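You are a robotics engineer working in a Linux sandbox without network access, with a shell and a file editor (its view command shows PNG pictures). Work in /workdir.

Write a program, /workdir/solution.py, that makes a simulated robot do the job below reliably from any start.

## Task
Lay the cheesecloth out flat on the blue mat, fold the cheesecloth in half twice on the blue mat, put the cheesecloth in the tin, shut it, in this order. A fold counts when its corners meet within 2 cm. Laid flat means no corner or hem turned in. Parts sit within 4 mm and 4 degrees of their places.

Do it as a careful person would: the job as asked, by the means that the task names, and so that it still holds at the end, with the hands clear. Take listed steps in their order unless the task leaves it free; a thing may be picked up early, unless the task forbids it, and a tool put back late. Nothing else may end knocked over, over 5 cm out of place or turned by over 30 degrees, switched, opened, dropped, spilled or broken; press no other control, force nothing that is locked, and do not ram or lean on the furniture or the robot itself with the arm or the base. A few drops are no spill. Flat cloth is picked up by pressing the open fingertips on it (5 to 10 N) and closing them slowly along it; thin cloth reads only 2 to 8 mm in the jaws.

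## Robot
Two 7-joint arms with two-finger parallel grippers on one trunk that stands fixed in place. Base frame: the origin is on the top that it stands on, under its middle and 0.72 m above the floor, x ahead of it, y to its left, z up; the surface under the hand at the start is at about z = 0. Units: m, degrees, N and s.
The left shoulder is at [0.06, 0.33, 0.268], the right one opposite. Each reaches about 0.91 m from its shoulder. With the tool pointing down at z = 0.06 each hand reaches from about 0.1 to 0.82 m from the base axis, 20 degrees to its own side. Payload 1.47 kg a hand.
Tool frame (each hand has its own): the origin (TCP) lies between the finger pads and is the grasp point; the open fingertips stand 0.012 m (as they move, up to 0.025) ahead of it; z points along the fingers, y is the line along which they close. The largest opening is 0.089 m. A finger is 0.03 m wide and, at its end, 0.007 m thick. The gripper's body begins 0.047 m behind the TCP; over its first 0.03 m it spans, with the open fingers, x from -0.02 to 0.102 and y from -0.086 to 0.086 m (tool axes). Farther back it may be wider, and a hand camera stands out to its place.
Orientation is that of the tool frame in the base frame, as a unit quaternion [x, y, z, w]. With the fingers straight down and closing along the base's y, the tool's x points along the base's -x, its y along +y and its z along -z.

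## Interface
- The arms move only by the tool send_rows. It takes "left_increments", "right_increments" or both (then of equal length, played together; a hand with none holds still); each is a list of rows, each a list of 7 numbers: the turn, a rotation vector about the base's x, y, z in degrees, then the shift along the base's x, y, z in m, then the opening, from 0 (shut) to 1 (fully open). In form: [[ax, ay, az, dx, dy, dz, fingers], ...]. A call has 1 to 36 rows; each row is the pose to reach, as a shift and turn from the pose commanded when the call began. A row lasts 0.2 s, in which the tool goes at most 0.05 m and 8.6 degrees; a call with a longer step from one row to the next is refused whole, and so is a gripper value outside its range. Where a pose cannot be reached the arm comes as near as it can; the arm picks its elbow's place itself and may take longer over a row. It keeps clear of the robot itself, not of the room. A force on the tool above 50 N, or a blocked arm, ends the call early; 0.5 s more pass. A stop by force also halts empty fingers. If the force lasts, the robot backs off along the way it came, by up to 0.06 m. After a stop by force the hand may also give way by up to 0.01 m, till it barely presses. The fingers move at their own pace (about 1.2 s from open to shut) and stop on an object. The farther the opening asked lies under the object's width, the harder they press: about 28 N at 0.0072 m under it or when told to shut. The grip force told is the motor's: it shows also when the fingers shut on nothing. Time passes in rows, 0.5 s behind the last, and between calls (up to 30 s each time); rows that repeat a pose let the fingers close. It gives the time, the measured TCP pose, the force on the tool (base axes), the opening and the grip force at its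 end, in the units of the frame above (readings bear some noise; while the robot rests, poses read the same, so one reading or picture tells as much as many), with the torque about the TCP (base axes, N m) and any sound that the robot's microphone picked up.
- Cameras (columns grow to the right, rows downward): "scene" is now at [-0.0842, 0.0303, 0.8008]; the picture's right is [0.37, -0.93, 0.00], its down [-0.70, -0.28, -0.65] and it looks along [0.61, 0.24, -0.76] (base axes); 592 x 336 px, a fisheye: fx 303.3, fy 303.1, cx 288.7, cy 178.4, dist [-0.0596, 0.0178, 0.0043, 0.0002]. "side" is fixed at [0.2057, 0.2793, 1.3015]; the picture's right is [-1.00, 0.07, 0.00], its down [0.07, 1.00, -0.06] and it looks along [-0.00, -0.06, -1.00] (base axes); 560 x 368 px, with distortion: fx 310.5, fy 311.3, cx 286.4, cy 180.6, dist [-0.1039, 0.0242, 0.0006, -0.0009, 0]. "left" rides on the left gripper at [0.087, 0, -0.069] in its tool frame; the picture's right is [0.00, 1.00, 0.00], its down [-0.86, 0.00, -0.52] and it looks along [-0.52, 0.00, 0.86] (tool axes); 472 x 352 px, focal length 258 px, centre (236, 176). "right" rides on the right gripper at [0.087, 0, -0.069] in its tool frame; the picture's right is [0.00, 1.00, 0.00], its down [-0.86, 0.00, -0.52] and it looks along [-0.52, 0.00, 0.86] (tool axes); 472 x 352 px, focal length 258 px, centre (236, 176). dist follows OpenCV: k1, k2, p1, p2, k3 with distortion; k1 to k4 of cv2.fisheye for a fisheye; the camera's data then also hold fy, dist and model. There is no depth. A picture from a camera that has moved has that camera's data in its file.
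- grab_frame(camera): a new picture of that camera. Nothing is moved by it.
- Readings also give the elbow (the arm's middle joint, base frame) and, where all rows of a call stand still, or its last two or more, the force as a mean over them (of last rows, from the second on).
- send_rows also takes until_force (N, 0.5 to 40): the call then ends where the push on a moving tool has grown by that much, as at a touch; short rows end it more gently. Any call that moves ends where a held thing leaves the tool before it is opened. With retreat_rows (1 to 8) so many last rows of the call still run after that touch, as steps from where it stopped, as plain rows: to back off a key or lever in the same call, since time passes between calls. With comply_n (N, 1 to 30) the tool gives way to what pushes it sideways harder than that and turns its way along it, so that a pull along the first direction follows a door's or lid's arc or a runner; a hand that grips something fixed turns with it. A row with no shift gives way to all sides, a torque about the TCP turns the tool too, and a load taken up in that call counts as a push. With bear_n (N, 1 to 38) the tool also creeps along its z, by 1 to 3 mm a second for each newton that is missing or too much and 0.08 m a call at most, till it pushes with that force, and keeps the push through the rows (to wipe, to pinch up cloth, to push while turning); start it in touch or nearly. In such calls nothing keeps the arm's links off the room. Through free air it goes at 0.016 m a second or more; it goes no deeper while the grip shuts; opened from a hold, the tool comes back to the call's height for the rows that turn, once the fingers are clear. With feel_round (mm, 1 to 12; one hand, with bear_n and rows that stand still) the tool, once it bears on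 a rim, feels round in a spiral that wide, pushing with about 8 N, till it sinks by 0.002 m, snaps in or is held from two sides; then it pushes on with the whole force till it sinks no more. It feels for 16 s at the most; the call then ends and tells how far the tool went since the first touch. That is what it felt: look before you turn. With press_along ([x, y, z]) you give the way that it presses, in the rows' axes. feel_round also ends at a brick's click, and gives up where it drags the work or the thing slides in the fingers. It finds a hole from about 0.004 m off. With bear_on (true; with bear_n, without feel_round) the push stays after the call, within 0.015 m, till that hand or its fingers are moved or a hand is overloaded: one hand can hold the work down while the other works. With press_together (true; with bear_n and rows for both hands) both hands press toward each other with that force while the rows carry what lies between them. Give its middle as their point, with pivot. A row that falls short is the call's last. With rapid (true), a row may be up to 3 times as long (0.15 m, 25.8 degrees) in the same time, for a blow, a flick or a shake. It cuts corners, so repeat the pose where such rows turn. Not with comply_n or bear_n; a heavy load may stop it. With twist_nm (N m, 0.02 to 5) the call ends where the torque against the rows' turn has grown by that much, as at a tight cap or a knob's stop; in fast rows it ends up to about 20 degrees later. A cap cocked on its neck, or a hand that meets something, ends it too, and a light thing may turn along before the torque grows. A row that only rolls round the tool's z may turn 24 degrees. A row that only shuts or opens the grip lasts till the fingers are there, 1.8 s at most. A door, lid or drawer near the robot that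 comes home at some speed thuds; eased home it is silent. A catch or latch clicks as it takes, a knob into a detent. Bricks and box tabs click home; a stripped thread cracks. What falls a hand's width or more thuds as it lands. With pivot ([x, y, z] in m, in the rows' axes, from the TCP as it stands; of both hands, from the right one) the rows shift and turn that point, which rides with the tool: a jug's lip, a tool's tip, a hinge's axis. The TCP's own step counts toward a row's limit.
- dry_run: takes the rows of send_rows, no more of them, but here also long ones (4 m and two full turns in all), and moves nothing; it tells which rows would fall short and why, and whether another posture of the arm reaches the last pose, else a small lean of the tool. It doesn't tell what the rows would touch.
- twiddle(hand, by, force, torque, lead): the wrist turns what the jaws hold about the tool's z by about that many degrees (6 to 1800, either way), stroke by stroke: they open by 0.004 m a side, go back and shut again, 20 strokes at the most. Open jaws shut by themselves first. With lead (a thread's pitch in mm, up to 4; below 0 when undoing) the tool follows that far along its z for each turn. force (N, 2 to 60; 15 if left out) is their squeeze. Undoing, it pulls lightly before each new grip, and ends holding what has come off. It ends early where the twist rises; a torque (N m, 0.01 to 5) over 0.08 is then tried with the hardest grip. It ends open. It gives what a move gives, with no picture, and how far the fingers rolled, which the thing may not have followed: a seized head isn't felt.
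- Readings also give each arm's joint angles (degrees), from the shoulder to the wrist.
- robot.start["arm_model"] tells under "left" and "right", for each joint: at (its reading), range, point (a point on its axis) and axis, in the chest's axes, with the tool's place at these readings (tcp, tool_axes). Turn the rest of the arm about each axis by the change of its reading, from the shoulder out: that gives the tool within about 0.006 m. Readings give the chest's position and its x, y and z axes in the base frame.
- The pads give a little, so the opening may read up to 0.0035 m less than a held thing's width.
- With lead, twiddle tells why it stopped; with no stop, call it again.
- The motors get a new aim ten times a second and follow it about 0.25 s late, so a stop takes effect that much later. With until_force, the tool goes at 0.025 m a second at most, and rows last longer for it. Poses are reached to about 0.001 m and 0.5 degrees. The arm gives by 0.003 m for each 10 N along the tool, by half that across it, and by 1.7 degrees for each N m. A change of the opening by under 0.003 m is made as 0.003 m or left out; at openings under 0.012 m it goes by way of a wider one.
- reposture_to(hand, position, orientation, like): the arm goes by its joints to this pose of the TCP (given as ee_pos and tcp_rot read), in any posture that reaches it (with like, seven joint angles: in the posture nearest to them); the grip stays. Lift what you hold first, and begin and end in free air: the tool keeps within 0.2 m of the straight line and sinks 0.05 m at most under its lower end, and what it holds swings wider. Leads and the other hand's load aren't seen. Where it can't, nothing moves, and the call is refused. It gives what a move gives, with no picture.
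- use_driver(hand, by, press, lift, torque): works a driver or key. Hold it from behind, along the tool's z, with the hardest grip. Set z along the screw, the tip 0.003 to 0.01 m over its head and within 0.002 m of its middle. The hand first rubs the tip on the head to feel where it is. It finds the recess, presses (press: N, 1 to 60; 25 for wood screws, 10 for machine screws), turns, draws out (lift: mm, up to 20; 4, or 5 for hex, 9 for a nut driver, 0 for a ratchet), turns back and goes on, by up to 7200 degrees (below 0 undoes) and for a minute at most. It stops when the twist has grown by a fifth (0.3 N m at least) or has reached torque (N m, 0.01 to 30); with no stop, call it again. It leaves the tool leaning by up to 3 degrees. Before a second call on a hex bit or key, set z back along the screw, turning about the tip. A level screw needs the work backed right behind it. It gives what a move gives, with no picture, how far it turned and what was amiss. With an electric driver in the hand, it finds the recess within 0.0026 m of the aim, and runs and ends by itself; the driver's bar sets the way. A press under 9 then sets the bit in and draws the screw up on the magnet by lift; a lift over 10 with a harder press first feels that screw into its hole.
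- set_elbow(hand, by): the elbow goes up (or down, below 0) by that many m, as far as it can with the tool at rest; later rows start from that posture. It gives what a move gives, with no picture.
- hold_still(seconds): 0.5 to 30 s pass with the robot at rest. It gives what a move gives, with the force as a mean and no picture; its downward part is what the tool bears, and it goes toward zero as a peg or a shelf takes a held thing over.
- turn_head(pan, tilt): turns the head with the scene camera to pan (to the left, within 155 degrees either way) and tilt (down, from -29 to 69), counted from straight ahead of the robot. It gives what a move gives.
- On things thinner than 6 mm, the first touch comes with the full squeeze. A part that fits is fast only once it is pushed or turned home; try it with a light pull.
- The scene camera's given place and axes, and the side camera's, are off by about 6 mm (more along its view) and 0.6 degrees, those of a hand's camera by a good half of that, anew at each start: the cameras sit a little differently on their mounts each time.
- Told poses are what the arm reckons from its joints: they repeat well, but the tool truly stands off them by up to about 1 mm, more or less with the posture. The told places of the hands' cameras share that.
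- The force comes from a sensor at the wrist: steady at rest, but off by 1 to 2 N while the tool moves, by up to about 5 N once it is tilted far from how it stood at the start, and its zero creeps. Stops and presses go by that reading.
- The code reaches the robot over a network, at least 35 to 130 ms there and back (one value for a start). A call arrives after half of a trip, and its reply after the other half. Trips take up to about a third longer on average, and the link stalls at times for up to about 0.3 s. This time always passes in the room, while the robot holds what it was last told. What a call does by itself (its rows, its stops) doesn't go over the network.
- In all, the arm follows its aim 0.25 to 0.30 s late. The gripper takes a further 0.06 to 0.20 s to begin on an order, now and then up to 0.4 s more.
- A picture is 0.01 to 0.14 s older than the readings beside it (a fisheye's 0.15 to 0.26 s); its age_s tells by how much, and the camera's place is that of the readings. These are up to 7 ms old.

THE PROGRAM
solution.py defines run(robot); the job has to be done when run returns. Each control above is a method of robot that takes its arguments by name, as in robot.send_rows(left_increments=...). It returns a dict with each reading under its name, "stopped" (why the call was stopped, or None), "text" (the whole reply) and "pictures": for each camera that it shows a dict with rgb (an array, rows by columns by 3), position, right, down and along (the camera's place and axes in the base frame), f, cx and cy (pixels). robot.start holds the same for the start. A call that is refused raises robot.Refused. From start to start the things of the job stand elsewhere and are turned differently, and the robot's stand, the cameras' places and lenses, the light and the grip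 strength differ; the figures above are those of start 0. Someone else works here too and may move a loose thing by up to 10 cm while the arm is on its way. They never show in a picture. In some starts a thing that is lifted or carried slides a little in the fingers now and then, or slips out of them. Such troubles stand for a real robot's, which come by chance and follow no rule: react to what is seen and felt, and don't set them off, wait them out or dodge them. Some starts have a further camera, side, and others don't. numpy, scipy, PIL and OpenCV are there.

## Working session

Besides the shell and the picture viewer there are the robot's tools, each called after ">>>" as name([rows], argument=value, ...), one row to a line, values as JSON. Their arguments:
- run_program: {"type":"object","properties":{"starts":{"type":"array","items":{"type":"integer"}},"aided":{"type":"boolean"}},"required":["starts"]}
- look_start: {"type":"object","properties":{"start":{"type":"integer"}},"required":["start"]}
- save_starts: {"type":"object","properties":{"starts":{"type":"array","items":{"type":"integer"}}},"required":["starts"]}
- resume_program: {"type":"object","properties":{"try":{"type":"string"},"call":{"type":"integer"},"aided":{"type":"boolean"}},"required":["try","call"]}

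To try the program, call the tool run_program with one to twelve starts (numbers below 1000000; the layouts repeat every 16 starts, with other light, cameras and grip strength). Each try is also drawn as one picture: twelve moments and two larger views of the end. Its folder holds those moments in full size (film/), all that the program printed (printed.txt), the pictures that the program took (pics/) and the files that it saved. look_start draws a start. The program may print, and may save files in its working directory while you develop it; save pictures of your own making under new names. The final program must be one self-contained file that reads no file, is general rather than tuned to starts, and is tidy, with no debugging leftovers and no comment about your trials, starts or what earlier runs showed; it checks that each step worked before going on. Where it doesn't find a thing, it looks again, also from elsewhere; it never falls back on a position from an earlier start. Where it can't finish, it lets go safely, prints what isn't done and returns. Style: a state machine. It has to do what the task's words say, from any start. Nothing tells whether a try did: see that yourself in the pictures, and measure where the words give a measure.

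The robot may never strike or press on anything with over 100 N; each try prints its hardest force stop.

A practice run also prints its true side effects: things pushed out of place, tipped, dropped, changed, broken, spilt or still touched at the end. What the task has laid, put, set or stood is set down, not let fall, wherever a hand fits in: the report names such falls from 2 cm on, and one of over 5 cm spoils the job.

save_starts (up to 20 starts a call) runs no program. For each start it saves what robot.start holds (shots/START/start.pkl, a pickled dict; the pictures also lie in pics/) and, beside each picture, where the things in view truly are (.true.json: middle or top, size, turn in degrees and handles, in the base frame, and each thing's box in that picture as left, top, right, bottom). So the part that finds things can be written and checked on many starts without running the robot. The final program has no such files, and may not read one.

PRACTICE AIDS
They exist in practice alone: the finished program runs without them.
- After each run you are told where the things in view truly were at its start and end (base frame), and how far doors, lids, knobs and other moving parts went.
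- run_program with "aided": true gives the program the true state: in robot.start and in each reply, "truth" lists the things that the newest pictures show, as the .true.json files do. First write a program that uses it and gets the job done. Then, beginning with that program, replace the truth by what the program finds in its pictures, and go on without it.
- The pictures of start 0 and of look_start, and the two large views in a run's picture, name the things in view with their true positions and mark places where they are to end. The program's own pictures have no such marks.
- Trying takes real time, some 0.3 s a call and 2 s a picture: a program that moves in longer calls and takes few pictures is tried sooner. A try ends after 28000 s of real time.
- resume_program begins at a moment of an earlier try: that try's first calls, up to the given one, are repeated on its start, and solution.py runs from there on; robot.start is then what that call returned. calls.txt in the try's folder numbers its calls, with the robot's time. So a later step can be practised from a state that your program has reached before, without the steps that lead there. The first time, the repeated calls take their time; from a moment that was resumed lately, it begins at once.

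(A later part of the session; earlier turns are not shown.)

```bash
cd /workdir; cat src/a_geo.py src/b_body.py
```

```text
"""Lays a cheesecloth flat on the mat, folds it twice, puts it in the tin and shuts the tin."""
import math
from dataclasses import dataclass, replace

import cv2
import numpy as np
from scipy import ndimage, optimize
from scipy.spatial.transform import Rotation

HANDS = ('left', 'right')
OTHER = {'left': 'right', 'right': 'left'}
SHOULDER = {'left': np.array([0.06, 0.33]), 'right': np.array([0.06, -0.33])}
JAW = 0.0887                                # widest opening
TIPS = 0.025                                # from the TCP to the shut fingertips
EYE = np.array([0.087, 0.0, -0.069])        # the hand camera in the tool frame
MOUNT_PLAY = np.array([0.003, 0.003, 0.004, 0.006, 0.006, 0.006])     # how far off its mount may be, m and rad
HAND_BALLS = np.array([[0, -0.035, -0.06, 0.033], [0, 0.035, -0.06, 0.033], [0, 0, -0.11, 0.045], [0.075, 0, -0.08, 0.033],
                       [0.045, 0, -0.12, 0.025], [0, 0, -0.17, 0.043], [0, 0, -0.24, 0.048]])      # x, y, z, radius
UP = np.array([0.0, 0.0, 1.0])
FINGERS_DOWN = Rotation.from_quat([0, 1, 0, 0])

MAT_TOP = 0.003
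CLOTH_SIDE = 0.298
TIN_SIDE, TIN_RIM = 0.216, 0.05
LID_SIDE, LID_TOP, LID_SHUT = 0.224, 0.019, 0.056       # its top on the table and on the tin


class Setback(Exception):
    """A step did not go as planned; the job looks again and goes on from what it sees."""


# ---------------------------------------------------------------- geometry

def unit(degrees):
    return np.array([math.cos(math.radians(degrees)), math.sin(math.radians(degrees))])


def heading(v):
    return math.degrees(math.atan2(v[1], v[0]))


def wrap(degrees, period=360):
    return (degrees + period / 2) % period - period / 2


def length(v):
    return float(np.linalg.norm(v))


def direction(v):
    return v / length(v)


def cross(a, b):
    return a[..., 0] * b[..., 1] - a[..., 1] * b[..., 0]


def azimuth(hand, point):
    return heading(np.asarray(point)[:2] - SHOULDER[hand])


def relief(hand, point, way=None):
    """The lean that eases the arm: fingertips inward at a point near the shoulder, outward at a far one.
    With way, the lean keeps to that line."""
    outward = unit(azimuth(hand, point))
    if way is not None:
        outward = way * math.copysign(1, way @ outward)
    return outward if length(np.asarray(point)[:2] - SHOULDER[hand]) > 0.45 else -outward


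def wrist_yaw(hand, point, yaw):
    """The same yaw, counted within the range that the wrist has at that point."""
    middle = azimuth(hand, point) - 180
    return middle + wrap(yaw - middle)


class Pose:
    """A tool pose. The jaws close along yaw + 90 and the camera stands toward yaw + 180.
    lean is a level vector that says where the fingertips point; its length is in degrees."""

    def __init__(self, pos, yaw, lean=(0, 0)):
        self.pos, self.yaw, self.lean = np.array(pos, float), float(yaw), np.array(lean, float)
        self.rot = Rotation.from_rotvec([self.lean[1], -self.lean[0], 0], degrees=True) \
            * Rotation.from_euler('z', self.yaw, degrees=True) * FINGERS_DOWN

    @classmethod
    def placing(cls, tool_point, place, yaw, lean=(0, 0)):
        """The pose that brings a point of the tool to a place."""
        pose = cls(place, yaw, lean)
        return pose.moved(-pose.rot.apply(tool_point))

    @classmethod
    def tips_at(cls, place, yaw, lean=(0, 0)):
        return cls.placing([0, 0, TIPS], place, yaw, lean)

    @property
    def tips(self):
        return self.pos + self.rot.apply([0, 0, TIPS])

    def moved(self, shift):
        return Pose(self.pos + shift, self.yaw, self.lean)

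    def toward(self, other, share):
        return Pose(self.pos + (other.pos - self.pos) * share, self.yaw + (other.yaw - self.yaw) * share,
                    self.lean + (other.lean - self.lean) * share)

    def angle_to(self, other):
        return math.degrees((other.rot * self.rot.inv()).magnitude())

    def room_to(self, other):
        """The space between two hands at these poses."""
        mine, theirs = (pose.pos + pose.rot.apply(HAND_BALLS[:, :3]) for pose in (self, other))
        return (np.linalg.norm(mine[:, None] - theirs, axis=2) - HAND_BALLS[:, 3:] - HAND_BALLS[:, 3]).min()


class ArmModel:
    """Foresees the joint angles and the elbow's place, which the robot picks by itself."""

    def __init__(self, hand, model, chest):
        self.hand, self.zero = hand, np.radians(model['at'])
        self.points, self.tcp = np.array(model['point']) + chest, np.array(model['tcp']) + chest
        self.axes = np.array([direction(np.array(axis)) for axis in model['axis']])
        self.tool = np.array(model['tool_axes']).T

    def forward(self, joints):
        """The TCP, the tool's axes, and a point on and the axis of each joint."""
        turn, shift, points, axes = np.eye(3), np.zeros(3), [], []
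        for point, axis, angle in zip(self.points, self.axes, joints - self.zero):
            points.append(turn @ point + shift)
            axes.append(turn @ axis)
            step = cv2.Rodrigues(axis * angle)[0]
            turn, shift = turn @ step, shift + turn @ (point - step @ point)
        return turn @ self.tcp + shift, turn @ self.tool, np.array(points), np.array(axes)

    def solve(self, joints, pose, steps, movable=1.0):
        """The joints (degrees) that reach the pose with the least change, the elbow, and what error is left."""
        joints, goal = np.radians(joints), pose.rot.as_matrix()
        for _ in range(steps):
            tcp, tool, points, axes = self.forward(joints)
            error = np.r_[pose.pos - tcp, 0.3 * cv2.Rodrigues(goal @ tool.T)[0].ravel()]
            if length(error) < 5e-4:
                break
            jacobian = np.vstack([np.cross(axes, tcp - points).T, 0.3 * axes.T]) * movable
            change = jacobian.T @ np.linalg.solve(jacobian @ jacobian.T + 1e-5 * np.eye(6), error)
            joints = joints + change / max(1, length(change) / 0.6)
        return np.degrees(joints), points[3], length(error)

    def upright(self, pose):
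        """The posture for a pose that has the elbow straight above the line from shoulder to wrist."""
        side = -1 if self.hand == 'left' else 1
        bearing = azimuth(self.hand, pose.pos - pose.rot.apply([0, 0, 0.25]))
        guess = [side * bearing, 0, 0, 120, 0, 60, -side * (pose.yaw - bearing + 180)]
        return self.solve(guess, pose, 14, np.array([1, 1, 0, 1, 1, 1, 1]))


# ---------------------------------------------------------------- the arms

class Body:
    """Moves the arms. It keeps them from stretching fully, winding up, or backing an elbow into the room."""
    ROW = 0.2

    def __init__(self, robot):
        self.robot, self.now = robot, dict(robot.start)
        chest = np.array(robot.start['chest position'])
        self.model = {h: ArmModel(h, robot.start['arm_model'][h], chest) for h in HANDS}
        self.grip = {h: min(1.0, self.gap(h) / JAW) for h in HANDS}
        self.elbow_limit = -0.05

    def gap(self, hand):
        return self.now[hand + '_finger_gap']

    def joints(self, hand):
        return self.now[hand + '_joint angles']

    def pose(self, hand):
        pos, rot = np.array(self.now[hand + '_ee_pos']), Rotation.from_quat(self.now[hand + '_tcp_rot'])
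        z = rot.apply([0, 0, 1])
        lean = unit(heading(z)) * math.degrees(math.atan2(length(z[:2]), -z[2]))
        yaw = heading((Rotation.from_rotvec([-lean[1], lean[0], 0], degrees=True) * rot).apply([-1, 0, 0]))
        wound = azimuth(hand, pos) - 180 + self.joints(hand)[6] * (1 if hand == 'left' else -1)
        return Pose(pos, wound + wrap(yaw - wound), lean)

    def call(self, control, **arguments):
        try:
            reply = getattr(self.robot, control)(**arguments)
        except self.robot.Refused as refusal:
            raise Setback(f'{control} was refused: {refusal}') from None
        self.now.update(reply)
        return reply

    def picture(self, camera):
        return self.call('grab_frame', camera=camera)['pictures'][camera]

    def sound(self, posture, spare=0.0):
        """Whether a posture keeps within the limits; spare (0 to 1) asks for room beyond them."""
        joints, elbow, error = posture
        return (error < 0.004 and 20 + 30 * spare < joints[3] < 178 - 8 * spare and abs(joints[6]) < 174 - 4 * spare
                and elbow[0] > max(self.elbow_limit + 0.04, -0.04) * spare + self.elbow_limit * (1 - spare))

    def easy(self, hand, pose, spare=1.0):
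        return (pose.pos + pose.rot.apply(EYE))[0] > self.elbow_limit and self.sound(self.model[hand].upright(pose), spare)

    def eased(self, hand, place, yaw, way=None, lean=(0, 0), spare=1.0):
        """The fingertips at a place, the tool leaning no more than the arm needs: along way, or else radially."""
        for more in range(0, 50, 5):
            pose = Pose.tips_at(place, yaw, lean + more * relief(hand, place, way))
            if self.easy(hand, pose, spare):
                return pose
        raise Setback(f'the {hand} hand does not reach {np.round(place, 2)}')

    def route(self, goals, speed, turn):
        """Rows for each hand through its poses; the hands pass their poses together."""
        goals = {h: g if isinstance(g, list) else [g] for h, g in goals.items()}
        last, rows = {h: self.pose(h) for h in goals}, {h: [] for h in goals}
        for i in range(max(map(len, goals.values()))):
            ahead = {h: g[min(i, len(g) - 1)] for h, g in goals.items()}
            seconds = max(max(length(ahead[h].pos - last[h].pos) / speed,
                              math.hypot(ahead[h].yaw - last[h].yaw, length(ahead[h].lean - last[h].lean)) / turn)
                          for h in goals)
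            count = max(1, math.ceil(seconds / self.ROW - 0.01))
            for h in goals:
                rows[h] += [last[h].toward(ahead[h], k / count) for k in range(1, count + 1)]
            last = ahead
        return rows

    def passable(self, hand, rows):
        joints = self.joints(hand)
        for pose in rows:
            posture = self.model[hand].solve(joints, pose, 4)
            joints = posture[0]
            if not self.sound(posture):
                return False
        return True

    def apart(self, rows):
        """Whether the hands keep clear of each other."""
        here = {hand: self.pose(hand) for hand in HANDS}
        count = len(next(iter(rows.values())))
        least = min(0.025, here['left'].room_to(here['right']) - 0.002)
        return all(left.room_to(right) > least for left, right in zip(*(rows.get(h, [here[h]] * count) for h in HANDS)))

    def relieved(self, hand, rows):
        """The same path of the fingertips, the tool leaning by as much more as the arm needs to pass."""
        rise = np.minimum(1, 3 * np.arange(1, len(rows) + 1) / len(rows))
        for more in range(0, 35, 5):
            for shares in (np.minimum(rise, np.r_[rise[-2::-1], 0]), rise):
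                leaning = [Pose.tips_at(pose.tips, pose.yaw, pose.lean + more * share * relief(hand, pose.tips))
                           for pose, share in zip(rows, shares)]
                if self.passable(hand, leaning):
                    return leaning
        return rows

    def play(self, rows, grips=None, **options):
        """Sends the rows, in as many calls as it takes. grips gives each hand's opening, one for all rows or one each."""
        count = len(next(iter(rows.values())))
        grips = {h: np.broadcast_to((grips or {}).get(h, self.grip[h]), count) for h in rows}
        done = 0
        while done < count:
            starts = {h: self.pose(h) for h in rows}
            end = min(count, done + 36)
            end = next((i for i in range(done + 1, end) if any(abs(rows[h][i].yaw - starts[h].yaw) > 150 for h in rows)), end)
            increments = {h + '_increments': [[*(pose.rot * starts[h].rot.inv()).as_rotvec(degrees=True).tolist(),
                                               *(pose.pos - starts[h].pos).tolist(), float(grip)]
                                              for pose, grip in zip(rows[h][done:end], grips[h][done:end])] for h in rows}
            self.grip.update({h: float(grips[h][end - 1]) for h in rows})
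            reply = self.call('send_rows', **increments, **options)
            if reply['stopped']:
                break
            done = end
        return reply

    def move(self, goals, speed=0.22, turn=38, grips=None, wait=0, may_lean=False, **options):
        """Moves the hands along straight lines. With a stop asked for in options, tells whether that stop came."""
        rows = self.route(goals, speed, turn)
        if may_lean:
            rows = self.route({h: self.relieved(h, poses) for h, poses in rows.items()}, min(0.24, 1.5 * speed), turn)
        for hand, poses in rows.items():
            if not self.passable(hand, poses):
                raise Setback(f'the {hand} arm cannot go straight to {poses[-1].pos.round(2)}')
            poses += poses[-1:] * wait
        if not self.apart(rows):
            raise Setback('the hands would come too near each other')
        stopped = self.play(rows, grips, **options)['stopped']
        if stopped and not options:
            raise Setback(stopped)
        for hand, poses in rows.items():
            if not options and length(poses[-1].pos - self.pose(hand).pos) > 0.015:
                raise Setback(f'the {hand} hand fell short of {poses[-1].pos.round(2)}')
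        return bool(stopped)

    def direct(self, hand, poses):
        """Whether the hand had best go through the poses in straight lines, rather than take a new posture."""
        here, rows = self.pose(hand), self.route({hand: poses}, 0.22, 38)
        return (length(poses[0].pos - here.pos) < 0.35 and abs(poses[0].yaw - here.yaw) < 65 and abs(self.joints(hand)[2]) < 25
                and self.passable(hand, rows[hand]) and self.apart(rows))

    def reposture(self, hand, pose):
        posture = self.model[hand].upright(pose)
        if not self.sound(posture):
            raise Setback(f'the {hand} hand does not reach {pose.pos.round(2)}')
        self.call('reposture_to', hand=hand, position=pose.pos.tolist(), orientation=pose.rot.as_quat().tolist(),
                  like=posture[0].tolist())

    def go(self, hand, pose):
        """Takes an empty hand to a pose, from free air to free air, and opens it."""
        if self.direct(hand, [pose]):
            self.move({hand: pose}, grips={hand: 1.0})
            return
        self.reposture(hand, pose)
        if self.grip[hand] < 0.95:
            self.set_grips({hand: 1.0})

    def hover(self, poses, opening, height=0.05):
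        """Brings empty hands to that height over their poses."""
        for hand, pose in poses.items():
            if not self.direct(hand, [pose.moved(height * UP), pose]):
                self.reposture(hand, self.eased(hand, pose.tips + (height + 0.04) * UP, pose.yaw))
        self.move({h: pose.moved(height * UP) for h, pose in poses.items()}, grips=dict.fromkeys(poses, opening))

    def withdraw(self, hands):
        """Lifts open hands clear, and away from their own arm's foot where they are close to it."""
        goals = {}
        for hand in hands:
            here = self.pose(hand)
            away = np.r_[unit(azimuth(hand, here.tips)), 0] * max(0, 0.16 - length(here.tips[:2] - SHOULDER[hand]))
            goals[hand] = [here.moved(0.035 * UP + 0.3 * away), self.eased(hand, here.tips + 0.09 * UP + away, here.yaw)]
        self.move(goals, may_lean=True)

    def park(self, hand):
        pose = Pose.tips_at([0.38, 0.56, 0.2], -150) if hand == 'left' else Pose.tips_at([0.40, -0.42, 0.2], -180)
        if length(pose.pos - self.pose(hand).pos) > 0.02:
            self.go(hand, pose)

    def set_grips(self, grips):
        self.call('send_rows', **{h + '_increments': [[0] * 6 + [grip]] for h, grip in grips.items()})
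        self.grip.update(grips)

    def view_pose(self, hand, point, height, yaws=None):
        """An easy pose from which the hand's camera, that high up, has the point in the part of its picture above the fingers."""
        here, options = self.pose(hand), []
        for yaw in yaws if yaws is not None else [here.yaw, *range(-360, 0, 45)]:
            yaw = wrist_yaw(hand, point, yaw)
            for lean in (15, 0, 30, -15):
                eye = np.r_[point[:2] - unit(yaw) * height * math.tan(math.radians(22 - lean)), height]
                pose = Pose.placing(EYE, eye, yaw, -unit(yaw) * lean)
                options.append((abs(yaw - here.yaw) + 3 * abs(lean - 12) + 200 * length(pose.pos - here.pos), pose))
        for _, pose in sorted(options, key=lambda option: option[0]):
            if self.easy(hand, pose):
                return pose
        raise Setback(f'the {hand} camera cannot be brought over {np.round(point, 2)}')
```

```bash
cd /workdir; cat src/c_see.py
```

```text
# ---------------------------------------------------------------- seeing

CLOTH_BLUE, METAL_BLUE = 0.2, 0.36          # how much bluer than the wood they are


def project(camera, points):
    """Where points of the base frame fall in the picture of a hand's camera."""
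    offset = np.asarray(points, float) - camera['position']
    depth = np.maximum(offset @ camera['along'], 1e-6)
    return np.stack([camera['cx'] - 0.5 + camera['f'] * (offset @ camera['right']) / depth,
                     camera['cy'] - 0.5 + camera['f'] * (offset @ camera['down']) / depth], -1)


def on_level(camera, pixels, level):
    """Where the rays through pixels meet a level."""
    rays = np.c_[(pixels + 0.5 - [camera['cx'], camera['cy']]) / camera['f'], np.ones(len(pixels))] \
        @ np.array([camera['right'], camera['down'], camera['along']])
    eye = np.asarray(camera['position'])
    return eye[:2] + rays[:, :2] * ((level - eye[2]) / rays[:, 2])[:, None]


def remounted(camera, error):
    """The camera's data, corrected by a shift and a turn in its own axes."""
    axes = np.array([camera['right'], camera['down'], camera['along']]).T
    right, down, along = (axes @ Rotation.from_rotvec(error[3:]).as_matrix()).T
    return {**camera, 'position': camera['position'] + axes @ error[:3], 'right': right, 'down': down, 'along': along}


def blueness(rgb):
    """A measure of hue that shade does not change: least on wood, more on cloth and metal, most on the mat."""
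    logs = np.log(cv2.GaussianBlur(rgb.astype(np.float32), (0, 0), 0.7) + 4)
    return logs[..., 2] - 0.5 * (logs[..., 0] + logs[..., 1])


def disc(radius):
    return cv2.getStructuringElement(cv2.MORPH_ELLIPSE, (2 * radius + 1, 2 * radius + 1))


def opened(mask, radius):
    return cv2.morphologyEx(mask.astype(np.uint8), cv2.MORPH_OPEN, disc(radius)) > 0


def grown(mask, radius):
    return cv2.dilate(mask.astype(np.uint8), disc(radius)) > 0


def largest(mask):
    labels, count = ndimage.label(mask)
    return labels == 1 + np.bincount(labels.ravel())[1:].argmax() if count else mask


def unhidden(camera):
    """The pixels that show neither the hand's own fingers nor the feet of the arms and the head."""
    value = camera['rgb'].max(2)
    free = np.zeros(value.shape, np.uint8)
    free[2:-2, 2:-2] = 1
    dark = value < 0.42 * np.percentile(value, 75)
    dark[:205] = False
    labels, _ = ndimage.label(opened(dark, 2))
    free[grown(np.isin(labels, np.setdiff1d(labels[-12:], [0])), 4)] = 0
    ring = np.array([unit(a) for a in range(0, 360, 20)])
    posts = [(SHOULDER[h], radius, top) for h in HANDS for radius, top in ((0.066, 0.012), (0.05, 0.2))]
    for middle, radius, top in posts + [(np.array([-0.01, 0.0]), 0.075, 0.12)]:
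        points = np.array([[*(middle + radius * d), z] for d in ring for z in (0, top)])
        points = points[(points - camera['position']) @ camera['along'] > 0.02]
        if len(points) > 2:
            cv2.fillConvexPoly(free, cv2.convexHull(project(camera, points).round().astype(np.int32)), 0)
    return free


class TopView:
    """A picture redrawn as from straight above on one level, in cells of 1 mm: rows run along x, columns along y.
    Its blueness is counted from that of the wood."""
    CELL = 0.001

    def __init__(self, camera, wood, level, low, high, edge_x=np.inf):
        self.origin = np.array(low, float)
        self.x, self.y = np.meshgrid(*(np.arange(a, b, self.CELL) for a, b in zip(low, high)), indexing='ij')
        self.pixels = project(camera, np.stack([self.x, self.y, np.full_like(self.x, level)], -1)).astype(np.float32)
        eye = camera['position']
        on_table = eye[0] + (self.x - eye[0]) * eye[2] / (eye[2] - level) < edge_x
        self.seen = (self.warp(unhidden(camera).astype(np.float32)) > 0.99) & on_table
        blue = blueness(camera['rgb']) - wood
        glaring_cloth = (camera['rgb'][..., 0] > 244) & (blue < min(METAL_BLUE, -wood) - 0.03)
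        self.blue = self.warp(np.where(glaring_cloth, np.minimum(blue, CLOTH_BLUE), blue))

    def warp(self, image):
        return cv2.remap(image, self.pixels[..., 0], self.pixels[..., 1], cv2.INTER_LINEAR)

    def place(self, cells):
        return self.origin + np.asarray(cells, float)[..., ::-1] * self.CELL

    def cell(self, places):
        return ((np.asarray(places) - self.origin) / self.CELL)[..., ::-1]

    def sample(self, image, places):
        cells = self.cell(places)
        return ndimage.map_coordinates(image.astype(np.float32), [cells[..., 1], cells[..., 0]], order=1)

    def outline(self, mask):
        """The edge of a mask as points 1 mm apart, anticlockwise."""
        contours = cv2.findContours(mask.astype(np.uint8), cv2.RETR_EXTERNAL, cv2.CHAIN_APPROX_NONE)[0]
        points = ndimage.gaussian_filter1d(self.place(max(contours, key=len)[:, 0]), 1.2, axis=0, mode='wrap')
        if cross(points, np.roll(points, -1, 0)).sum() < 0:
            points = points[::-1]
        points = np.vstack([points, points[:1]])
        along = np.r_[0, np.cumsum(np.linalg.norm(np.diff(points, axis=0), axis=1))]
        steps = np.arange(0, along[-1], self.CELL)
        return np.stack([np.interp(steps, along, points[:, k]) for k in (0, 1)], 1)


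@dataclass
class Box:
    """A rectangle seen from above; its length runs along its yaw."""
    middle: np.ndarray
    yaw: float
    length: float
    width: float
    top: float = 0.0

    def corner_toward(self, way):
        axes = unit(self.yaw) * self.length / 2, unit(self.yaw + 90) * self.width / 2
        return self.middle + sum(axis * np.sign(axis @ way) for axis in axes)


def blobs(view, mask):
    """The smallest box round each part of a mask."""
    for contour in cv2.findContours(mask.astype(np.uint8), cv2.RETR_EXTERNAL, cv2.CHAIN_APPROX_SIMPLE)[0]:
        a, b, c, _ = view.place(cv2.boxPoints(cv2.minAreaRect(contour)))
        short, long = sorted((b - a, c - b), key=length)
        yield Box((a + c) / 2, heading(long), length(long), length(short))


def fit_line(points):
    middle = points.mean(0)
    way = np.linalg.svd(points - middle, full_matrices=False)[2][0]
    return middle, way if way @ (points[-1] - points[0]) > 0 else -way


def meet(a, b):
    return a[0] + a[1] * cross(b[0] - a[0], b[1]) / cross(a[1], b[1])


@dataclass
class Corner:
    """A corner of the cloth's outline. Its hems run from the tip; the second lies anticlockwise of the first."""
    tip: np.ndarray
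    hems: tuple
    runs: tuple = (0.0, 0.0)        # how far each hem stays straight
    score: float = 0.0              # near 1 for a true corner that lies flat, less for the end of a fold

    @property
    def angle(self):
        return math.degrees(math.atan2(cross(*self.hems), self.hems[0] @ self.hems[1]))

    @property
    def out(self):
        return -direction(self.hems[0] + self.hems[1])


def straight_run(points):
    """How many of the points lie on a line from the first on."""
    count = 10
    while count < len(points):
        middle, way = fit_line(points[:count + 2])
        if np.abs(cross(points[:count + 2] - middle, way)).max() > 0.0012 + 0.00002 * count:
            break
        count += 2 + count // 20
    return count


class Cloth:
    """The cloth in one view: its outline and the corners of that."""

    def __init__(self, view, mask):
        self.view, self.mask, self.edge = view, mask, view.outline(mask)
        self.area = mask.sum() * view.CELL ** 2
        self.middle = np.array([view.x[mask].mean(), view.y[mask].mean()])
        self.in_sight = view.sample(ndimage.distance_transform_edt(view.seen) * view.CELL, self.edge) > 0.005
        self.corners = sorted(self.find_corners(), key=lambda corner: -corner.score)

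    @classmethod
    def find(cls, view, bluest=0.45):
        """The largest patch of the cloth's hue; bluest is where it ends against a bluer ground."""
        core = largest(opened((view.blue > 0.13) & (view.blue < 0.255) & view.seen, 4))
        if core.sum() < 2500:
            return None
        labels, _ = ndimage.label(opened((view.blue > 0.10) & (view.blue < bluest) & view.seen, 2) & grown(core, 12))
        return cls(view, ndimage.binary_fill_holes(labels == np.bincount(labels[core]).argmax()))

    def box(self):
        return max(blobs(self.view, self.mask), key=lambda box: box.length)

    def rim(self, place, out):
        """Where the outline ends, going out along the line through a place."""
        ahead = self.edge[np.abs(cross(self.edge - place, out)) < 0.015]
        if not len(ahead):
            raise Setback('the cloth is not where it was')
        return place + out * ((ahead - place) @ out).max()

    def tip_toward(self, way):
        return self.edge[np.argmax(self.edge @ way)]

    def find_corners(self):
        edge, count = self.edge, len(self.edge)
        before, after = edge - np.roll(edge, 9, 0), np.roll(edge, -9, 0) - edge
        bend = np.degrees(np.arctan2(cross(before, after), (before * after).sum(1)))
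        for i in np.flatnonzero((bend > 38) & (bend == ndimage.maximum_filter1d(bend, 19, mode='wrap')) & self.in_sight):
            sides = [edge[(i + sign * np.arange(4, min(420, count // 2))) % count] for sign in (1, -1)]
            runs = [straight_run(side) for side in sides]
            lines = [fit_line(side[:min(run, 36)]) for side, run in zip(sides, runs)]
            corner = Corner(edge[i], (lines[0][1], lines[1][1]), tuple((run + 4) * 0.001 for run in runs))
            if 25 < corner.angle < 140:
                corner.tip = meet(*lines)
                blunt = np.linalg.norm(edge - corner.tip, axis=1).min()
                corner.score = min(1, min(corner.runs) / 0.035) \
                    * math.exp(-((corner.angle - 90) / 18) ** 2 - (max(0, blunt - 0.0025) / 0.002) ** 2)
                yield corner

    def corner_toward(self, way, reach=0.025):
        """The best corner at the cloth's far end in a direction; where there is none, one made up at that end."""
        end = self.tip_toward(way)
        there = [c for c in self.corners if (end - c.tip) @ way < reach and c.score > 0.08]
        return there[0] if there else Corner(end, (unit(heading(way) + 135), unit(heading(way) - 135)))


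def mat_rim(camera):
    """The pixels, to a fraction, at which the mat borders on the table, and the blueness of that wood."""
    blue, free = blueness(camera['rgb']), unhidden(camera) > 0
    core = largest(opened((blue > 0.28) & free, 2))
    around = grown(core, 10) & ~grown(core, 6) & free
    if core.sum() < 4000 or not around.any():
        return np.zeros((0, 2)), 0.0
    wood = float(np.median(blue[around & (blue < np.percentile(blue[around], 15) + 0.09)]))
    mat = ndimage.binary_fill_holes((blue > (wood + np.median(blue[core])) / 2) & grown(core, 3))
    bare = (np.abs(blue - wood) < 0.1) & free
    rim = mat & grown(~mat, 1) & ~grown(opened(~(bare | grown(mat, 4)), 1) | ~free, 6)
    contrast = cv2.GaussianBlur(camera['rgb'][..., 2].astype(np.float32) - camera['rgb'][..., 0], (0, 0), 1.0)
    sides = [cv2.blur(contrast * m, (17, 17))[rim] / cv2.blur(m.astype(np.float32), (17, 17))[rim].clip(1e-3)
             for m in (~grown(~mat, 3), bare & ~grown(mat, 3))]
    slope = np.stack(np.gradient(contrast)[::-1], -1)[rim]
    steps = ((sides[0] + sides[1]) / 2 - contrast[rim]) / (slope ** 2).sum(1).clip(1.0)
    return np.argwhere(rim)[:, ::-1] + slope * steps[:, None], wood


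def fit_mat(sightings, low, high):
    """From the mat's rim as one camera saw it from several sides: the mat's extent and the error of that camera's mount."""
    def misses(x):
        found = [x[4:] / MOUNT_PLAY]
        for camera, pixels in sightings:
            true = remounted(camera, x[4:])
            gaps = []
            for side in range(4):
                facing = (true['position'][side % 2] - x[side]) * (1 if side > 1 else -1) > 0
                gaps.append(on_level(true, pixels[::3], 0.0 if facing else MAT_TOP)[:, side % 2] - x[side])
            found.append(np.take_along_axis(np.array(gaps), np.abs(gaps).argmin(0)[None], 0)[0] / 0.002)
        return np.concatenate(found)

    x = optimize.least_squares(misses, np.r_[low, high, np.zeros(6)], loss='cauchy', f_scale=2, x_scale=0.003).x
    return x[:2], x[2:4], x[4:]


def fit_metal(view, guess):
    """Fits a square to the outline of a metal thing against the wood; None unless most of its sides show."""
    square = guess
    for reach in (0.02, 0.007):
        offsets, points, sides = np.arange(reach, -reach, -0.0005), [], []
        for side in range(4):
            out, along = unit(square.yaw + 90 * side), unit(square.yaw + 90 * side + 90)
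            for share in np.linspace(-0.42, 0.42, 25):
                line = square.middle + along * square.length * share + out * (square.length / 2 + offsets[:, None])
                blue, seen = view.sample(view.blue, line), view.sample(view.seen, line) > 0.99
                steps = np.flatnonzero((blue[:-1] < 0.15) & (blue[1:] >= 0.15))
                steps = [i for i in steps if i >= 6 and seen[i - 6:i + 6].all() and blue[i - 6] < 0.08]
                if steps:
                    points.append(line[min(steps, key=lambda i: abs(offsets[i]))])
                    sides.append(side)
        if (np.bincount(sides, minlength=4) >= 6).sum() < 3:
            return None
        points, sides = np.array(points), np.array(sides)

        def misses(x):
            angles = np.radians(x[2] + 90 * sides)
            return ((points - x[:2]) * np.c_[np.cos(angles), np.sin(angles)]).sum(1) - x[3] / 2

        fit = optimize.least_squares(misses, [*square.middle, square.yaw, square.length], loss='cauchy', f_scale=0.001,
                                     x_scale=[1, 1, 500, 1])
        square = Box(fit.x[:2], fit.x[2], fit.x[3], fit.x[3])
    return square if (np.abs(fit.fun) < 0.002).sum() > 40 else None


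class Scene:
    """Finds the things of the job with the hands' cameras."""

    def __init__(self, body):
        self.body = body
        self.mount = {hand: np.zeros(6) for hand in HANDS}
        self.wood = {}
        self.mat_low = self.mat_high = self.edge_x = None

    def camera(self, hand):
        return remounted(self.body.picture(hand), self.mount[hand])

    def look(self, hand, point, height, yaws=None):
        self.body.go(hand, self.body.view_pose(hand, np.asarray(point, float), height, yaws))
        return self.camera(hand)

    def find_mat(self):
        for point in ((0.32, 0.15), (0.35, 0.28), (0.35, -0.05), (0.22, 0.12)):
            camera = self.look('right', point, 0.45, [-180, -135])
            rim, wood = mat_rim(camera)
            if len(rim) > 100:
                low, high = np.percentile(on_level(camera, rim, MAT_TOP), [1, 99], axis=0)
                if (high - low).min() > CLOTH_SIDE:
                    self.mat_low, self.mat_high = low, high
                    return camera, rim, wood
        raise Setback('the mat is not in sight')

    def calibrate(self, hand, first=None):
        """Looks at the mat from several sides, which tells how the camera truly sits on its hand."""
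        self.mount[hand] = np.zeros(6)
        if first is None:
            camera = self.look(hand, (self.mat_low + self.mat_high) / 2 + [0.06, 0], 0.42, [-180])
            first = camera, *mat_rim(camera)
        sightings, self.wood[hand] = [first[:2]], first[2]
        corner = np.array([self.mat_high[0], self.mat_low[1]])
        for offset, yaw in (((-0.04, 0.03), -100), ((-0.02, 0.11), -180), ((-0.04, 0.03), -260)):
            camera = self.look(hand, corner + offset, 0.21, [yaw])
            sightings.append((camera, mat_rim(camera)[0]))
        if min(len(rim) for _, rim in sightings) < 60:
            raise Setback('the rim of the mat is not in sight')
        low, high, error = fit_mat(sightings, self.mat_low, self.mat_high)
        if np.abs(error / MOUNT_PLAY).max() > 5:
            raise Setback('the pictures of the mat do not agree')
        self.mount[hand] = error
        return low, high

    def find_table_edge(self, camera):
        view = TopView(camera, self.wood['right'], 0.0, [self.mat_high[0] + 0.008, self.mat_low[1]], self.mat_high + [0.1, 0])
        wooden = ((np.abs(view.blue) < 0.1) & view.seen).sum(1) > 0.5 * view.seen.sum(1)
        self.edge_x = view.x[np.argmin(np.r_[wooden[:-1], False]), 0]

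    def view(self, hand, camera, level, low, high):
        return TopView(camera, self.wood[hand], level, low, high, self.edge_x - 0.002)

    def cloth(self, hand, camera, level=MAT_TOP + 0.001):
        """The cloth, if it shows on the mat or to the right of it."""
        return Cloth.find(self.view(hand, camera, level, (0.0, -0.5), (self.edge_x, self.mat_high[1] + 0.03)))

    def cloth_in_tin(self, camera, tin):
        return Cloth.find(self.view('left', camera, 0.014, tin.middle - 0.25, tin.middle + 0.25), 0.26)

    def shelf_view(self, camera, level):
        """The table to the left of the mat."""
        return self.view('left', camera, level, (-0.25, self.mat_high[1] - 0.2), (self.edge_x, self.mat_high[1] + 0.55))

    def search(self, name, points, spot):
        """Looks over the points in turn till spot finds a thing, then measures it from straight above."""
        for point in points:
            for _ in range(3):
                try:
                    camera = self.look('left', point, 0.38, [-90, -135, -180, -45, -225])
                except Setback:
                    break
                rough, exact = spot(camera)
                if rough is None:
                    break
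                if exact is not None and length(exact.middle - point) < 0.04:
                    return exact
                point = (exact or rough).middle
        raise Setback(f'the {name} is not in sight')

    def spot_tin(self, camera):
        view = self.shelf_view(camera, TIN_RIM)
        metal = ndimage.binary_fill_holes((view.blue > 0.15) & view.seen)
        bars = [bar.middle for bar in self.bars(view)]
        boxes = [box for box in blobs(view, opened(metal & ~grown(view.blue > 0.55, 3), 6))
                 if 0.1 < box.width and box.length < 0.26 and all(length(bar - box.middle) > 0.1 for bar in bars)]
        if not boxes:
            return None, None
        rough = max(boxes, key=lambda box: box.width)
        return rough, self.measure_tin(view, rough)

    @staticmethod
    def measure_tin(view, rough):
        tin = fit_metal(view, Box(rough.middle, wrap(rough.yaw, 90), TIN_SIDE, TIN_SIDE))
        return tin if tin and abs(tin.length - TIN_SIDE) < 0.007 else None

    @staticmethod
    def bars(view):
        """Blue patches as small as the lid's handle."""
        return [box for box in blobs(view, opened((view.blue > 0.6) & view.seen, 2))
                if 0.06 < box.length < 0.11 and 0.008 < box.width < 0.04]

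    def spot_lid(self, camera):
        """The lid, with its yaw along its handle; its height follows from how large it looks."""
        bars = self.bars(self.shelf_view(camera, LID_TOP + 0.012))
        if not bars:
            return None, None
        for level in (LID_TOP, LID_SHUT):
            bar = (self.bars(self.shelf_view(camera, level + 0.012)) or bars)[0]
            lid = fit_metal(self.shelf_view(camera, level), Box(bar.middle, bar.yaw, LID_SIDE, LID_SIDE))
            if lid:
                eye, scale = camera['position'], (LID_SIDE + 0.001) / lid.length
                top = eye[2] + (level - eye[2]) * scale
                if abs(top - level) < 0.02:
                    return bar, Box(eye[:2] + (lid.middle - eye[:2]) * scale, lid.yaw, LID_SIDE, LID_SIDE, top)
        return bars[0], None

    def beside_mat(self, *offsets):
        return [np.array([self.mat_high[0], self.mat_high[1]]) + offset for offset in offsets]

    def find_tin(self, last=None):
        points = self.beside_mat((-0.12, 0.15), (-0.15, 0.3), (-0.3, 0.22))
        return self.search('tin', ([last.middle] if last else []) + points, self.spot_tin)

    def find_lid(self, last=None):
        points = self.beside_mat((-0.42, 0.22), (-0.3, 0.32), (-0.12, 0.15), (-0.1, 0.32), (-0.15, -0.05))
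        return self.search('lid', ([last.middle] if last else []) + points, self.spot_lid)
```

```bash
cd /workdir; sed -n 1,330p src/d_job.py
```

```text
# ---------------------------------------------------------------- handling cloth

PINCH = 0.45            # the opening from which flat cloth is pinched up
PINCH_AT = 0.032        # the middle of a pinch at a corner, along the hem that the jaws close along ...
PINCH_IN = 0.012        # ... and in from that hem
DIAGONAL_SPAN = 0.338   # the least distance of hands that hold opposite corners taut
HEM_SPAN = 0.196        # that of hands at the two ends of a hem
STRIP_TAKE, PACKET_TAKE = 0.03, 0.04      # how much of the folded cloth's edge the jaws take in
SIDES = {'left': 1, 'right': -1}


@dataclass
class Spot:
    """Where to pinch: the place, the way in which the jaws close, the yaw that suits best,
    and the heading in which the cloth leaves the hand."""
    place: np.ndarray
    way: np.ndarray
    suits: float
    leaves: float

    @classmethod
    def at_corner(cls, corner, hem, along=PINCH_AT):
        """A pinch that closes along the corner's first (0) or second (1) hem."""
        way = corner.hems[hem]
        return cls(corner.tip + way * along + corner.hems[1 - hem] * PINCH_IN, way,
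                   heading(way) + (90 if hem else -90), heading(-corner.out))


class Fingers:
    """Takes hold of cloth, carries it and lets it go."""

    def __init__(self, body, scene):
        self.body, self.scene = body, scene
        self.twist = {}         # for a hand that holds cloth: its yaw less the heading in which the cloth leaves it

    def holds(self, hand):
        return self.body.grip[hand] == 0 and self.body.gap(hand) > 0.0012

    def check_hold(self, hands):
        for hand in hands:
            if not self.holds(hand):
                raise Setback(f'the {hand} hand holds no cloth')

    @staticmethod
    def jaw_yaw(hand, place, way, suits):
        yaws = [wrist_yaw(hand, place, heading(way) + turn) for turn in (90, -90)]
        return min((y for y in yaws if abs(y - azimuth(hand, place) + 180) < 165), key=lambda y: abs(wrap(y - suits)))

    def pinch_pose(self, hand, spot):
        """Both fingertips level on the spot; where the tool has to lean, it is their lower edges that stand there."""
        yaw = self.jaw_yaw(hand, spot.place, spot.way, spot.suits)
        pose = self.body.eased(hand, [*spot.place, MAT_TOP + 0.004], yaw, unit(yaw), spare=0.4)
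        lean = length(pose.lean)
        return pose.moved(0.014 * np.r_[pose.lean / lean, math.sin(math.radians(lean))]) if lean else pose

    def rub(self, shifts, start, end, force):
        """Bears on the cloth with the fingertips and changes their opening slowly, each hand shifting as given."""
        shares = np.linspace(0, 1, max(4, round(abs(end - start) * 18)) + 1)
        shares = [0, 0, *(s for s in shares if not 0 < start + (end - start) * s < 0.14), 1]
        self.body.call('send_rows', bear_n=force, **{
            hand + '_increments': [[0, 0, 0, *(shift * s).tolist(), 0, float(start + (end - start) * s)] for s in shares]
            for hand, shift in shifts.items()})
        self.body.grip.update(dict.fromkeys(shifts, end))

    def pinch(self, spots):
        """Pinches up one layer at each hand's spot; tells whether all hands hold."""
        body = self.body
        poses = {hand: self.pinch_pose(hand, spot) for hand, spot in spots.items()}
        self.twist.update({hand: poses[hand].yaw - spot.leaves for hand, spot in spots.items()})
        body.hover(poses, PINCH)
        body.move(poses, speed=0.12)
        self.rub(dict.fromkeys(poses, np.zeros(2)), PINCH, 0.0, 7)
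        body.move({hand: pose.moved(0.025 * UP) for hand, pose in poses.items()})
        return all(map(self.holds, poses))

    def scoop(self, hand, edge, inward, take, tilt, suits):
        """Takes all layers by their edge: one fingertip pins them, the other slides along the mat and turns the edge up.
        Gives the place of that edge."""
        body, scene, width = self.body, self.scene, take + 0.006
        yaw = self.jaw_yaw(hand, edge, inward, suits)

        def astride(edge):
            return Pose.tips_at([*(edge + inward * (take - width / 2)), MAT_TOP + 0.007], yaw, inward * tilt)

        body.hover({hand: astride(edge)}, width / JAW)
        cloth = scene.cloth(hand, scene.camera(hand))
        if cloth is None or length(cloth.rim(edge, -inward) - edge) > 0.012:
            raise Setback('the cloth is not where it was')
        edge = cloth.rim(edge, -inward)
        body.move({hand: [astride(edge).moved(0.03 * UP), astride(edge)]}, speed=0.1)
        self.rub({hand: inward * width / 2}, width / JAW, 0.0, 14)
        return edge

    def left_lying(self, hand, edge, inward):
        """Whether a layer still lies where the hand has lifted an edge."""
        cloth = self.scene.cloth(hand, self.scene.camera(hand))
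        return cloth is not None and cloth.view.sample(cloth.mask, edge + inward * np.arange(0.005, 0.02, 0.002)[:, None]).mean() > 0.3

    def turn_down(self, hand, outward, sweep=0.0, pitch=0.0):
        """Lets a scooped edge go: the outer finger makes room, and the inner one tips the edge over outward."""
        here, rows = self.body.pose(hand), []
        openings = np.array([0.33, 0.67, 1, 1, 1, 1, 1]) * 0.3
        for opening, share in zip(openings, (0, 0, 0, 0, 0.33, 0.67, 1)):
            lean = here.lean + outward * pitch * share
            rise = abs(math.sin(math.radians(lean @ outward))) * opening * JAW / 2
            rows.append(Pose.tips_at(here.tips + np.r_[outward * (opening * JAW / 2 + sweep * share), rise], here.yaw, lean))
        self.body.play({hand: rows}, {hand: openings})

    def yaw_for(self, hand, leaves, *places):
        """The yaw at which the cloth leaves a hand with that heading, as far as the wrist allows at all the places."""
        bearings = [azimuth(hand, place) for place in places]
        low, high = max(bearings) - 335, min(bearings) - 25
        return float(np.clip((low + high) / 2 + wrap(leaves + self.twist[hand] - (low + high) / 2), low, high))

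    def abreast(self, x, y, z, span, yaws, way=None):
        """Poses for both hands, side by side."""
        return {h: self.body.eased(h, [x, y + sign * span / 2, z], yaws[h], way) for h, sign in SIDES.items()}

    def carry(self, *stages, **options):
        self.body.move({hand: [stage[hand] for stage in stages] for hand in stages[0]}, may_lean=True, **options)
        self.check_hold(stages[0])

    def stretch(self, most):
        """Draws the hands apart till the cloth between them is taut; gives their distance."""
        body = self.body
        here = {hand: body.pose(hand) for hand in HANDS}
        way = direction(here['left'].tips - here['right'].tips)
        body.move({h: here[h].moved(sign * way * most / 2) for h, sign in SIDES.items()}, speed=0.025, until_force=2.5)
        self.check_hold(HANDS)
        return length(body.pose('left').tips - body.pose('right').tips)

    def let_go(self, hands, opening=0.55, toward=(0, 0)):
        """Opens the jaws clear of the table. With toward, only the finger on that side moves."""
        body, rows = self.body, {}
        shares = np.array([0.25, 0.5, 0.75, 1, 1])
        for hand in hands:
            here = body.pose(hand)
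            shift = np.r_[toward, abs(here.rot.apply([0, 1, 0])[2]) * (1 + length(toward))] * opening * JAW / 2
            rows[hand] = [here.moved(shift * share) for share in shares]
        body.play(rows, dict.fromkeys(hands, shares * opening))
        body.withdraw(hands)


# ---------------------------------------------------------------- the job

HEAP, LAID, FOLDED_ONCE, FOLDED_TWICE, STOWED, SHUT = range(6)
STEPS = ('lay the cloth out flat', 'fold it once', 'fold it again', 'put it in the tin', 'shut the tin')


class Job:
    """The state machine: each state does one step and returns the next state."""
    MOST_SETBACKS = 14

    def __init__(self, robot):
        self.body = Body(robot)
        self.scene = Scene(self.body)
        self.fingers = Fingers(self.body, self.scene)
        self.stage = HEAP                   # how far the job has come, unless the next look shows otherwise
        self.surveyed = False
        self.cloth_at = self.cloth = self.tin = self.lid = self.lid_place = None
        self.lid_hold = None                # while the lid is held: the fingertips' height over it and the tool's lean
        self.holder = None                  # the hand from which the cloth hangs while it is drawn out
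        self.handovers = self.misses = 0

    def run(self):
        state, setbacks = self.survey, 0
        while state:
            try:
                state = state()
            except Setback as setback:
                print(f'{state.__name__}: {setback}')
                setbacks += 1
                state = self.recover if setbacks < self.MOST_SETBACKS else self.give_up

    # ---- looking

    def survey(self):
        """Finds the mat and the table's edge, and calibrates both cameras on the mat."""
        body, scene = self.body, self.scene
        body.park('left')
        first = scene.find_mat()
        body.elbow_limit = scene.mat_high[0] - 0.58
        scene.calibrate('right', first)
        scene.find_table_edge(remounted(first[0], scene.mount['right']))
        body.park('right')
        scene.mat_low, scene.mat_high = scene.calibrate('left')
        self.cloth_at = np.array([scene.edge_x - 0.2, scene.mat_low[1] - 0.17])
        self.surveyed = True
        return self.assess

    def see_cloth(self, hand, point, height, yaws=None):
        cloth = self.scene.cloth(hand, self.scene.look(hand, point, height, yaws))
        if cloth is None:
            raise Setback('the cloth is not in sight')
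        return cloth

    def find_cloth(self):
        """The whole cloth as seen from above, looking first where it was left."""
        scene = self.scene
        hand = 'right' if self.stage < FOLDED_ONCE else 'left'
        self.body.park(OTHER[hand])
        height = {HEAP: 0.36, LAID: 0.42, FOLDED_ONCE: 0.34, FOLDED_TWICE: 0.28}[self.stage]
        points = [self.cloth_at, (scene.mat_low + scene.mat_high) / 2, (scene.edge_x - 0.2, -0.15)]
        yaws = [-180, -135, -225] if self.stage == HEAP else [-180]
        for point in points:
            cloth = scene.cloth(hand, scene.look(hand, point, height, yaws))
            height += 0.03
            if cloth and not cloth.in_sight.all():
                cloth = scene.cloth(hand, scene.look(hand, cloth.middle, height, yaws))
            if cloth:
                return cloth
        return None

    def on_mat(self, cloth):
        return ((cloth.edge > self.scene.mat_low - 0.03) & (cloth.edge < self.scene.mat_high + 0.03)).all()

    def square_tips(self):
        """The cloth's near left, near right, far right and far left corners."""
        yaw = wrap(self.cloth.box().yaw, 90)
        return np.array([self.cloth.tip_toward(unit(yaw + turn)) for turn in (135, -135, -45, 45)])

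    def assess(self):
        """Checks the last step by the cloth's shape; a cloth that is not as it should be is laid out anew."""
        cloth = self.cloth = self.find_cloth()
        if cloth is None:
            return self.fetch_back
        self.cloth_at, box = cloth.middle, cloth.box()
        neat = self.on_mat(cloth) and cloth.area > 0.92 * box.length * box.width
        if self.stage == LAID and neat and box.width > CLOTH_SIDE - 0.02 and abs(wrap(box.yaw, 90)) < 20:
            tips = self.square_tips()
            if CLOTH_SIDE - np.linalg.norm(tips - np.roll(tips, 1, 0), axis=1).min() < 0.03:
                return self.fold_once
        if self.stage == FOLDED_ONCE and neat and abs(box.length - CLOTH_SIDE) < 0.018 and -0.006 < box.width - CLOTH_SIDE / 2 < 0.017:
            return self.fold_twice
        if self.stage == FOLDED_TWICE and neat and box.length < CLOTH_SIDE / 2 + 0.013 and box.width > CLOTH_SIDE / 2 - 0.012:
            return self.stow
        if self.stage != HEAP:
            self.stage = HEAP
            raise Setback('the cloth does not lie as it should')
        return self.take_heap

    # ---- laying out

    @staticmethod
    def corner_spot(hand, corner):
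        """The right hand takes a corner at its tip. The left one takes it some way along a hem,
        so that the cloth will fold a little off its diagonal."""
        if hand == 'right':
            return Spot.at_corner(corner, 1)
        return replace(Spot.at_corner(corner, 1, float(np.clip(corner.runs[1] - 0.03, PINCH_AT, 0.06))), suits=-160)

    def take_heap(self):
        """Takes hold of the heap, by a corner if one shows."""
        body, cloth = self.body, self.cloth
        hand = 'left' if cloth.middle[1] > 0.12 else 'right'
        corners = sorted(cloth.corners, key=lambda c: -c.score * min(sum(c.runs), 0.2) * length(c.tip - cloth.middle))
        spots = [self.corner_spot(hand, corner) for corner in corners if corner.score > 0.05]
        spots += [Spot((cloth.middle + 3 * cloth.tip_toward(unit(way))) / 4, unit(way), -180, way + 180) for way in (0, -90, 90, 180)]
        spots = [s for s in spots if self.within_reach(hand, s.place)]
        if not spots:
            raise Setback('the cloth lies out of reach')
        body.park(OTHER[hand])
        if not self.fingers.pinch({hand: spots[self.misses % len(spots)]}):
            self.misses += 1
            raise Setback('the heap was missed')
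        self.holder, self.handovers, self.misses = hand, 0, 0
        return self.draw_out

    def within_reach(self, hand, place):
        return (0.15 < place[0] < self.scene.edge_x - 0.012 and place[1] < self.scene.mat_high[1] - 0.02
                and 0.17 < length(place - SHOULDER[hand]) < 0.74 and length(place - SHOULDER[OTHER[hand]]) > 0.2)

    def draw_out(self):
        """Lets the cloth hang from one hand and draws it out on the table; its farthest corner trails behind."""
        body, fingers, hand = self.body, self.fingers, self.holder
        x, side = float(np.clip(self.scene.edge_x - 0.15, 0.32, 0.38)), SIDES[hand]
        end = self.scene.mat_low[1] + (0.32 if hand == 'left' else -0.28)
        start = end - 0.48 * side
        here, yaw = body.pose(hand), fingers.yaw_for(hand, -90 * side, (x, start), (x, end))
        top = body.eased(hand, [x, start, 0.36], yaw)
        between = here.tips * 0.6 + top.tips * 0.4
        rising = body.eased(hand, [*between[:2], min(between[2] + 0.08, 0.35)], (here.yaw + yaw) / 2)
        fingers.carry({hand: rising}, {hand: top}, wait=2)
        fingers.carry(*({hand: body.eased(hand, [x, y, z], yaw)} for y, z in ((start + 0.33 * side, 0.05), (end, 0.025))), speed=0.18)
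        return self.take_trailing_corner

    def take_second(self, hand, point, yaws, choose):
        """Looks, and pinches the spot that choose picks; tries again where the fingers come up empty."""
        for _ in range(3):
            spot = choose(self.see_cloth(hand, point, 0.3, yaws))
            self.fingers.check_hold([OTHER[hand]])
            if self.fingers.pinch({hand: spot}):
                return
            self.body.withdraw([hand])
        raise Setback('the corner was missed')

    def take_trailing_corner(self):
        """Takes that corner too. Unless the hands then hold the ends of a diagonal, the first one lets go."""
        body, fingers, first = self.body, self.fingers, self.holder
        second, held = OTHER[first], body.pose(first).tips[:2]

        def trailing(cloth):
            farthest = cloth.edge[np.argmax(np.linalg.norm(cloth.edge - held, axis=1))]
            return self.corner_spot(second, cloth.corner_toward(direction(farthest - held)))

        self.take_second(second, held - [0, 0.3 * SIDES[first]], [-180, -180 + 45 * SIDES[second]], trailing)
        span = float(np.clip(length(body.pose(second).tips[:2] - held), 0.2, 0.3))
        fingers.carry(fingers.abreast(0.35, self.aside(), 0.26, span, self.facing_yaws()))
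        if fingers.stretch(0.42 - span) > DIAGONAL_SPAN and abs(wrap(fingers.twist['right'] - 135)) < 30:
            return self.halve
        self.holder, self.handovers = second, self.handovers + 1
        if self.handovers > 4:
            raise Setback('no two opposite corners were found')
        fingers.let_go([first])
        body.park(first)
        return self.draw_out

    def aside(self):
        """The y at which the triangle is laid, its side corner clear of the mat's rim."""
        return min(0.0, self.scene.mat_low[1] - 0.03)

    def facing_yaws(self):
        return {h: self.fingers.yaw_for(h, -90 * side, *((x, self.aside() + 0.18 * side) for x in (0.18, self.scene.edge_x)))
                for h, side in SIDES.items()}

    def halve(self):
        """Lays the cloth down as a triangle, one side corner standing out toward the robot."""
        body, fingers, edge_x = self.body, self.fingers, self.scene.edge_x
```

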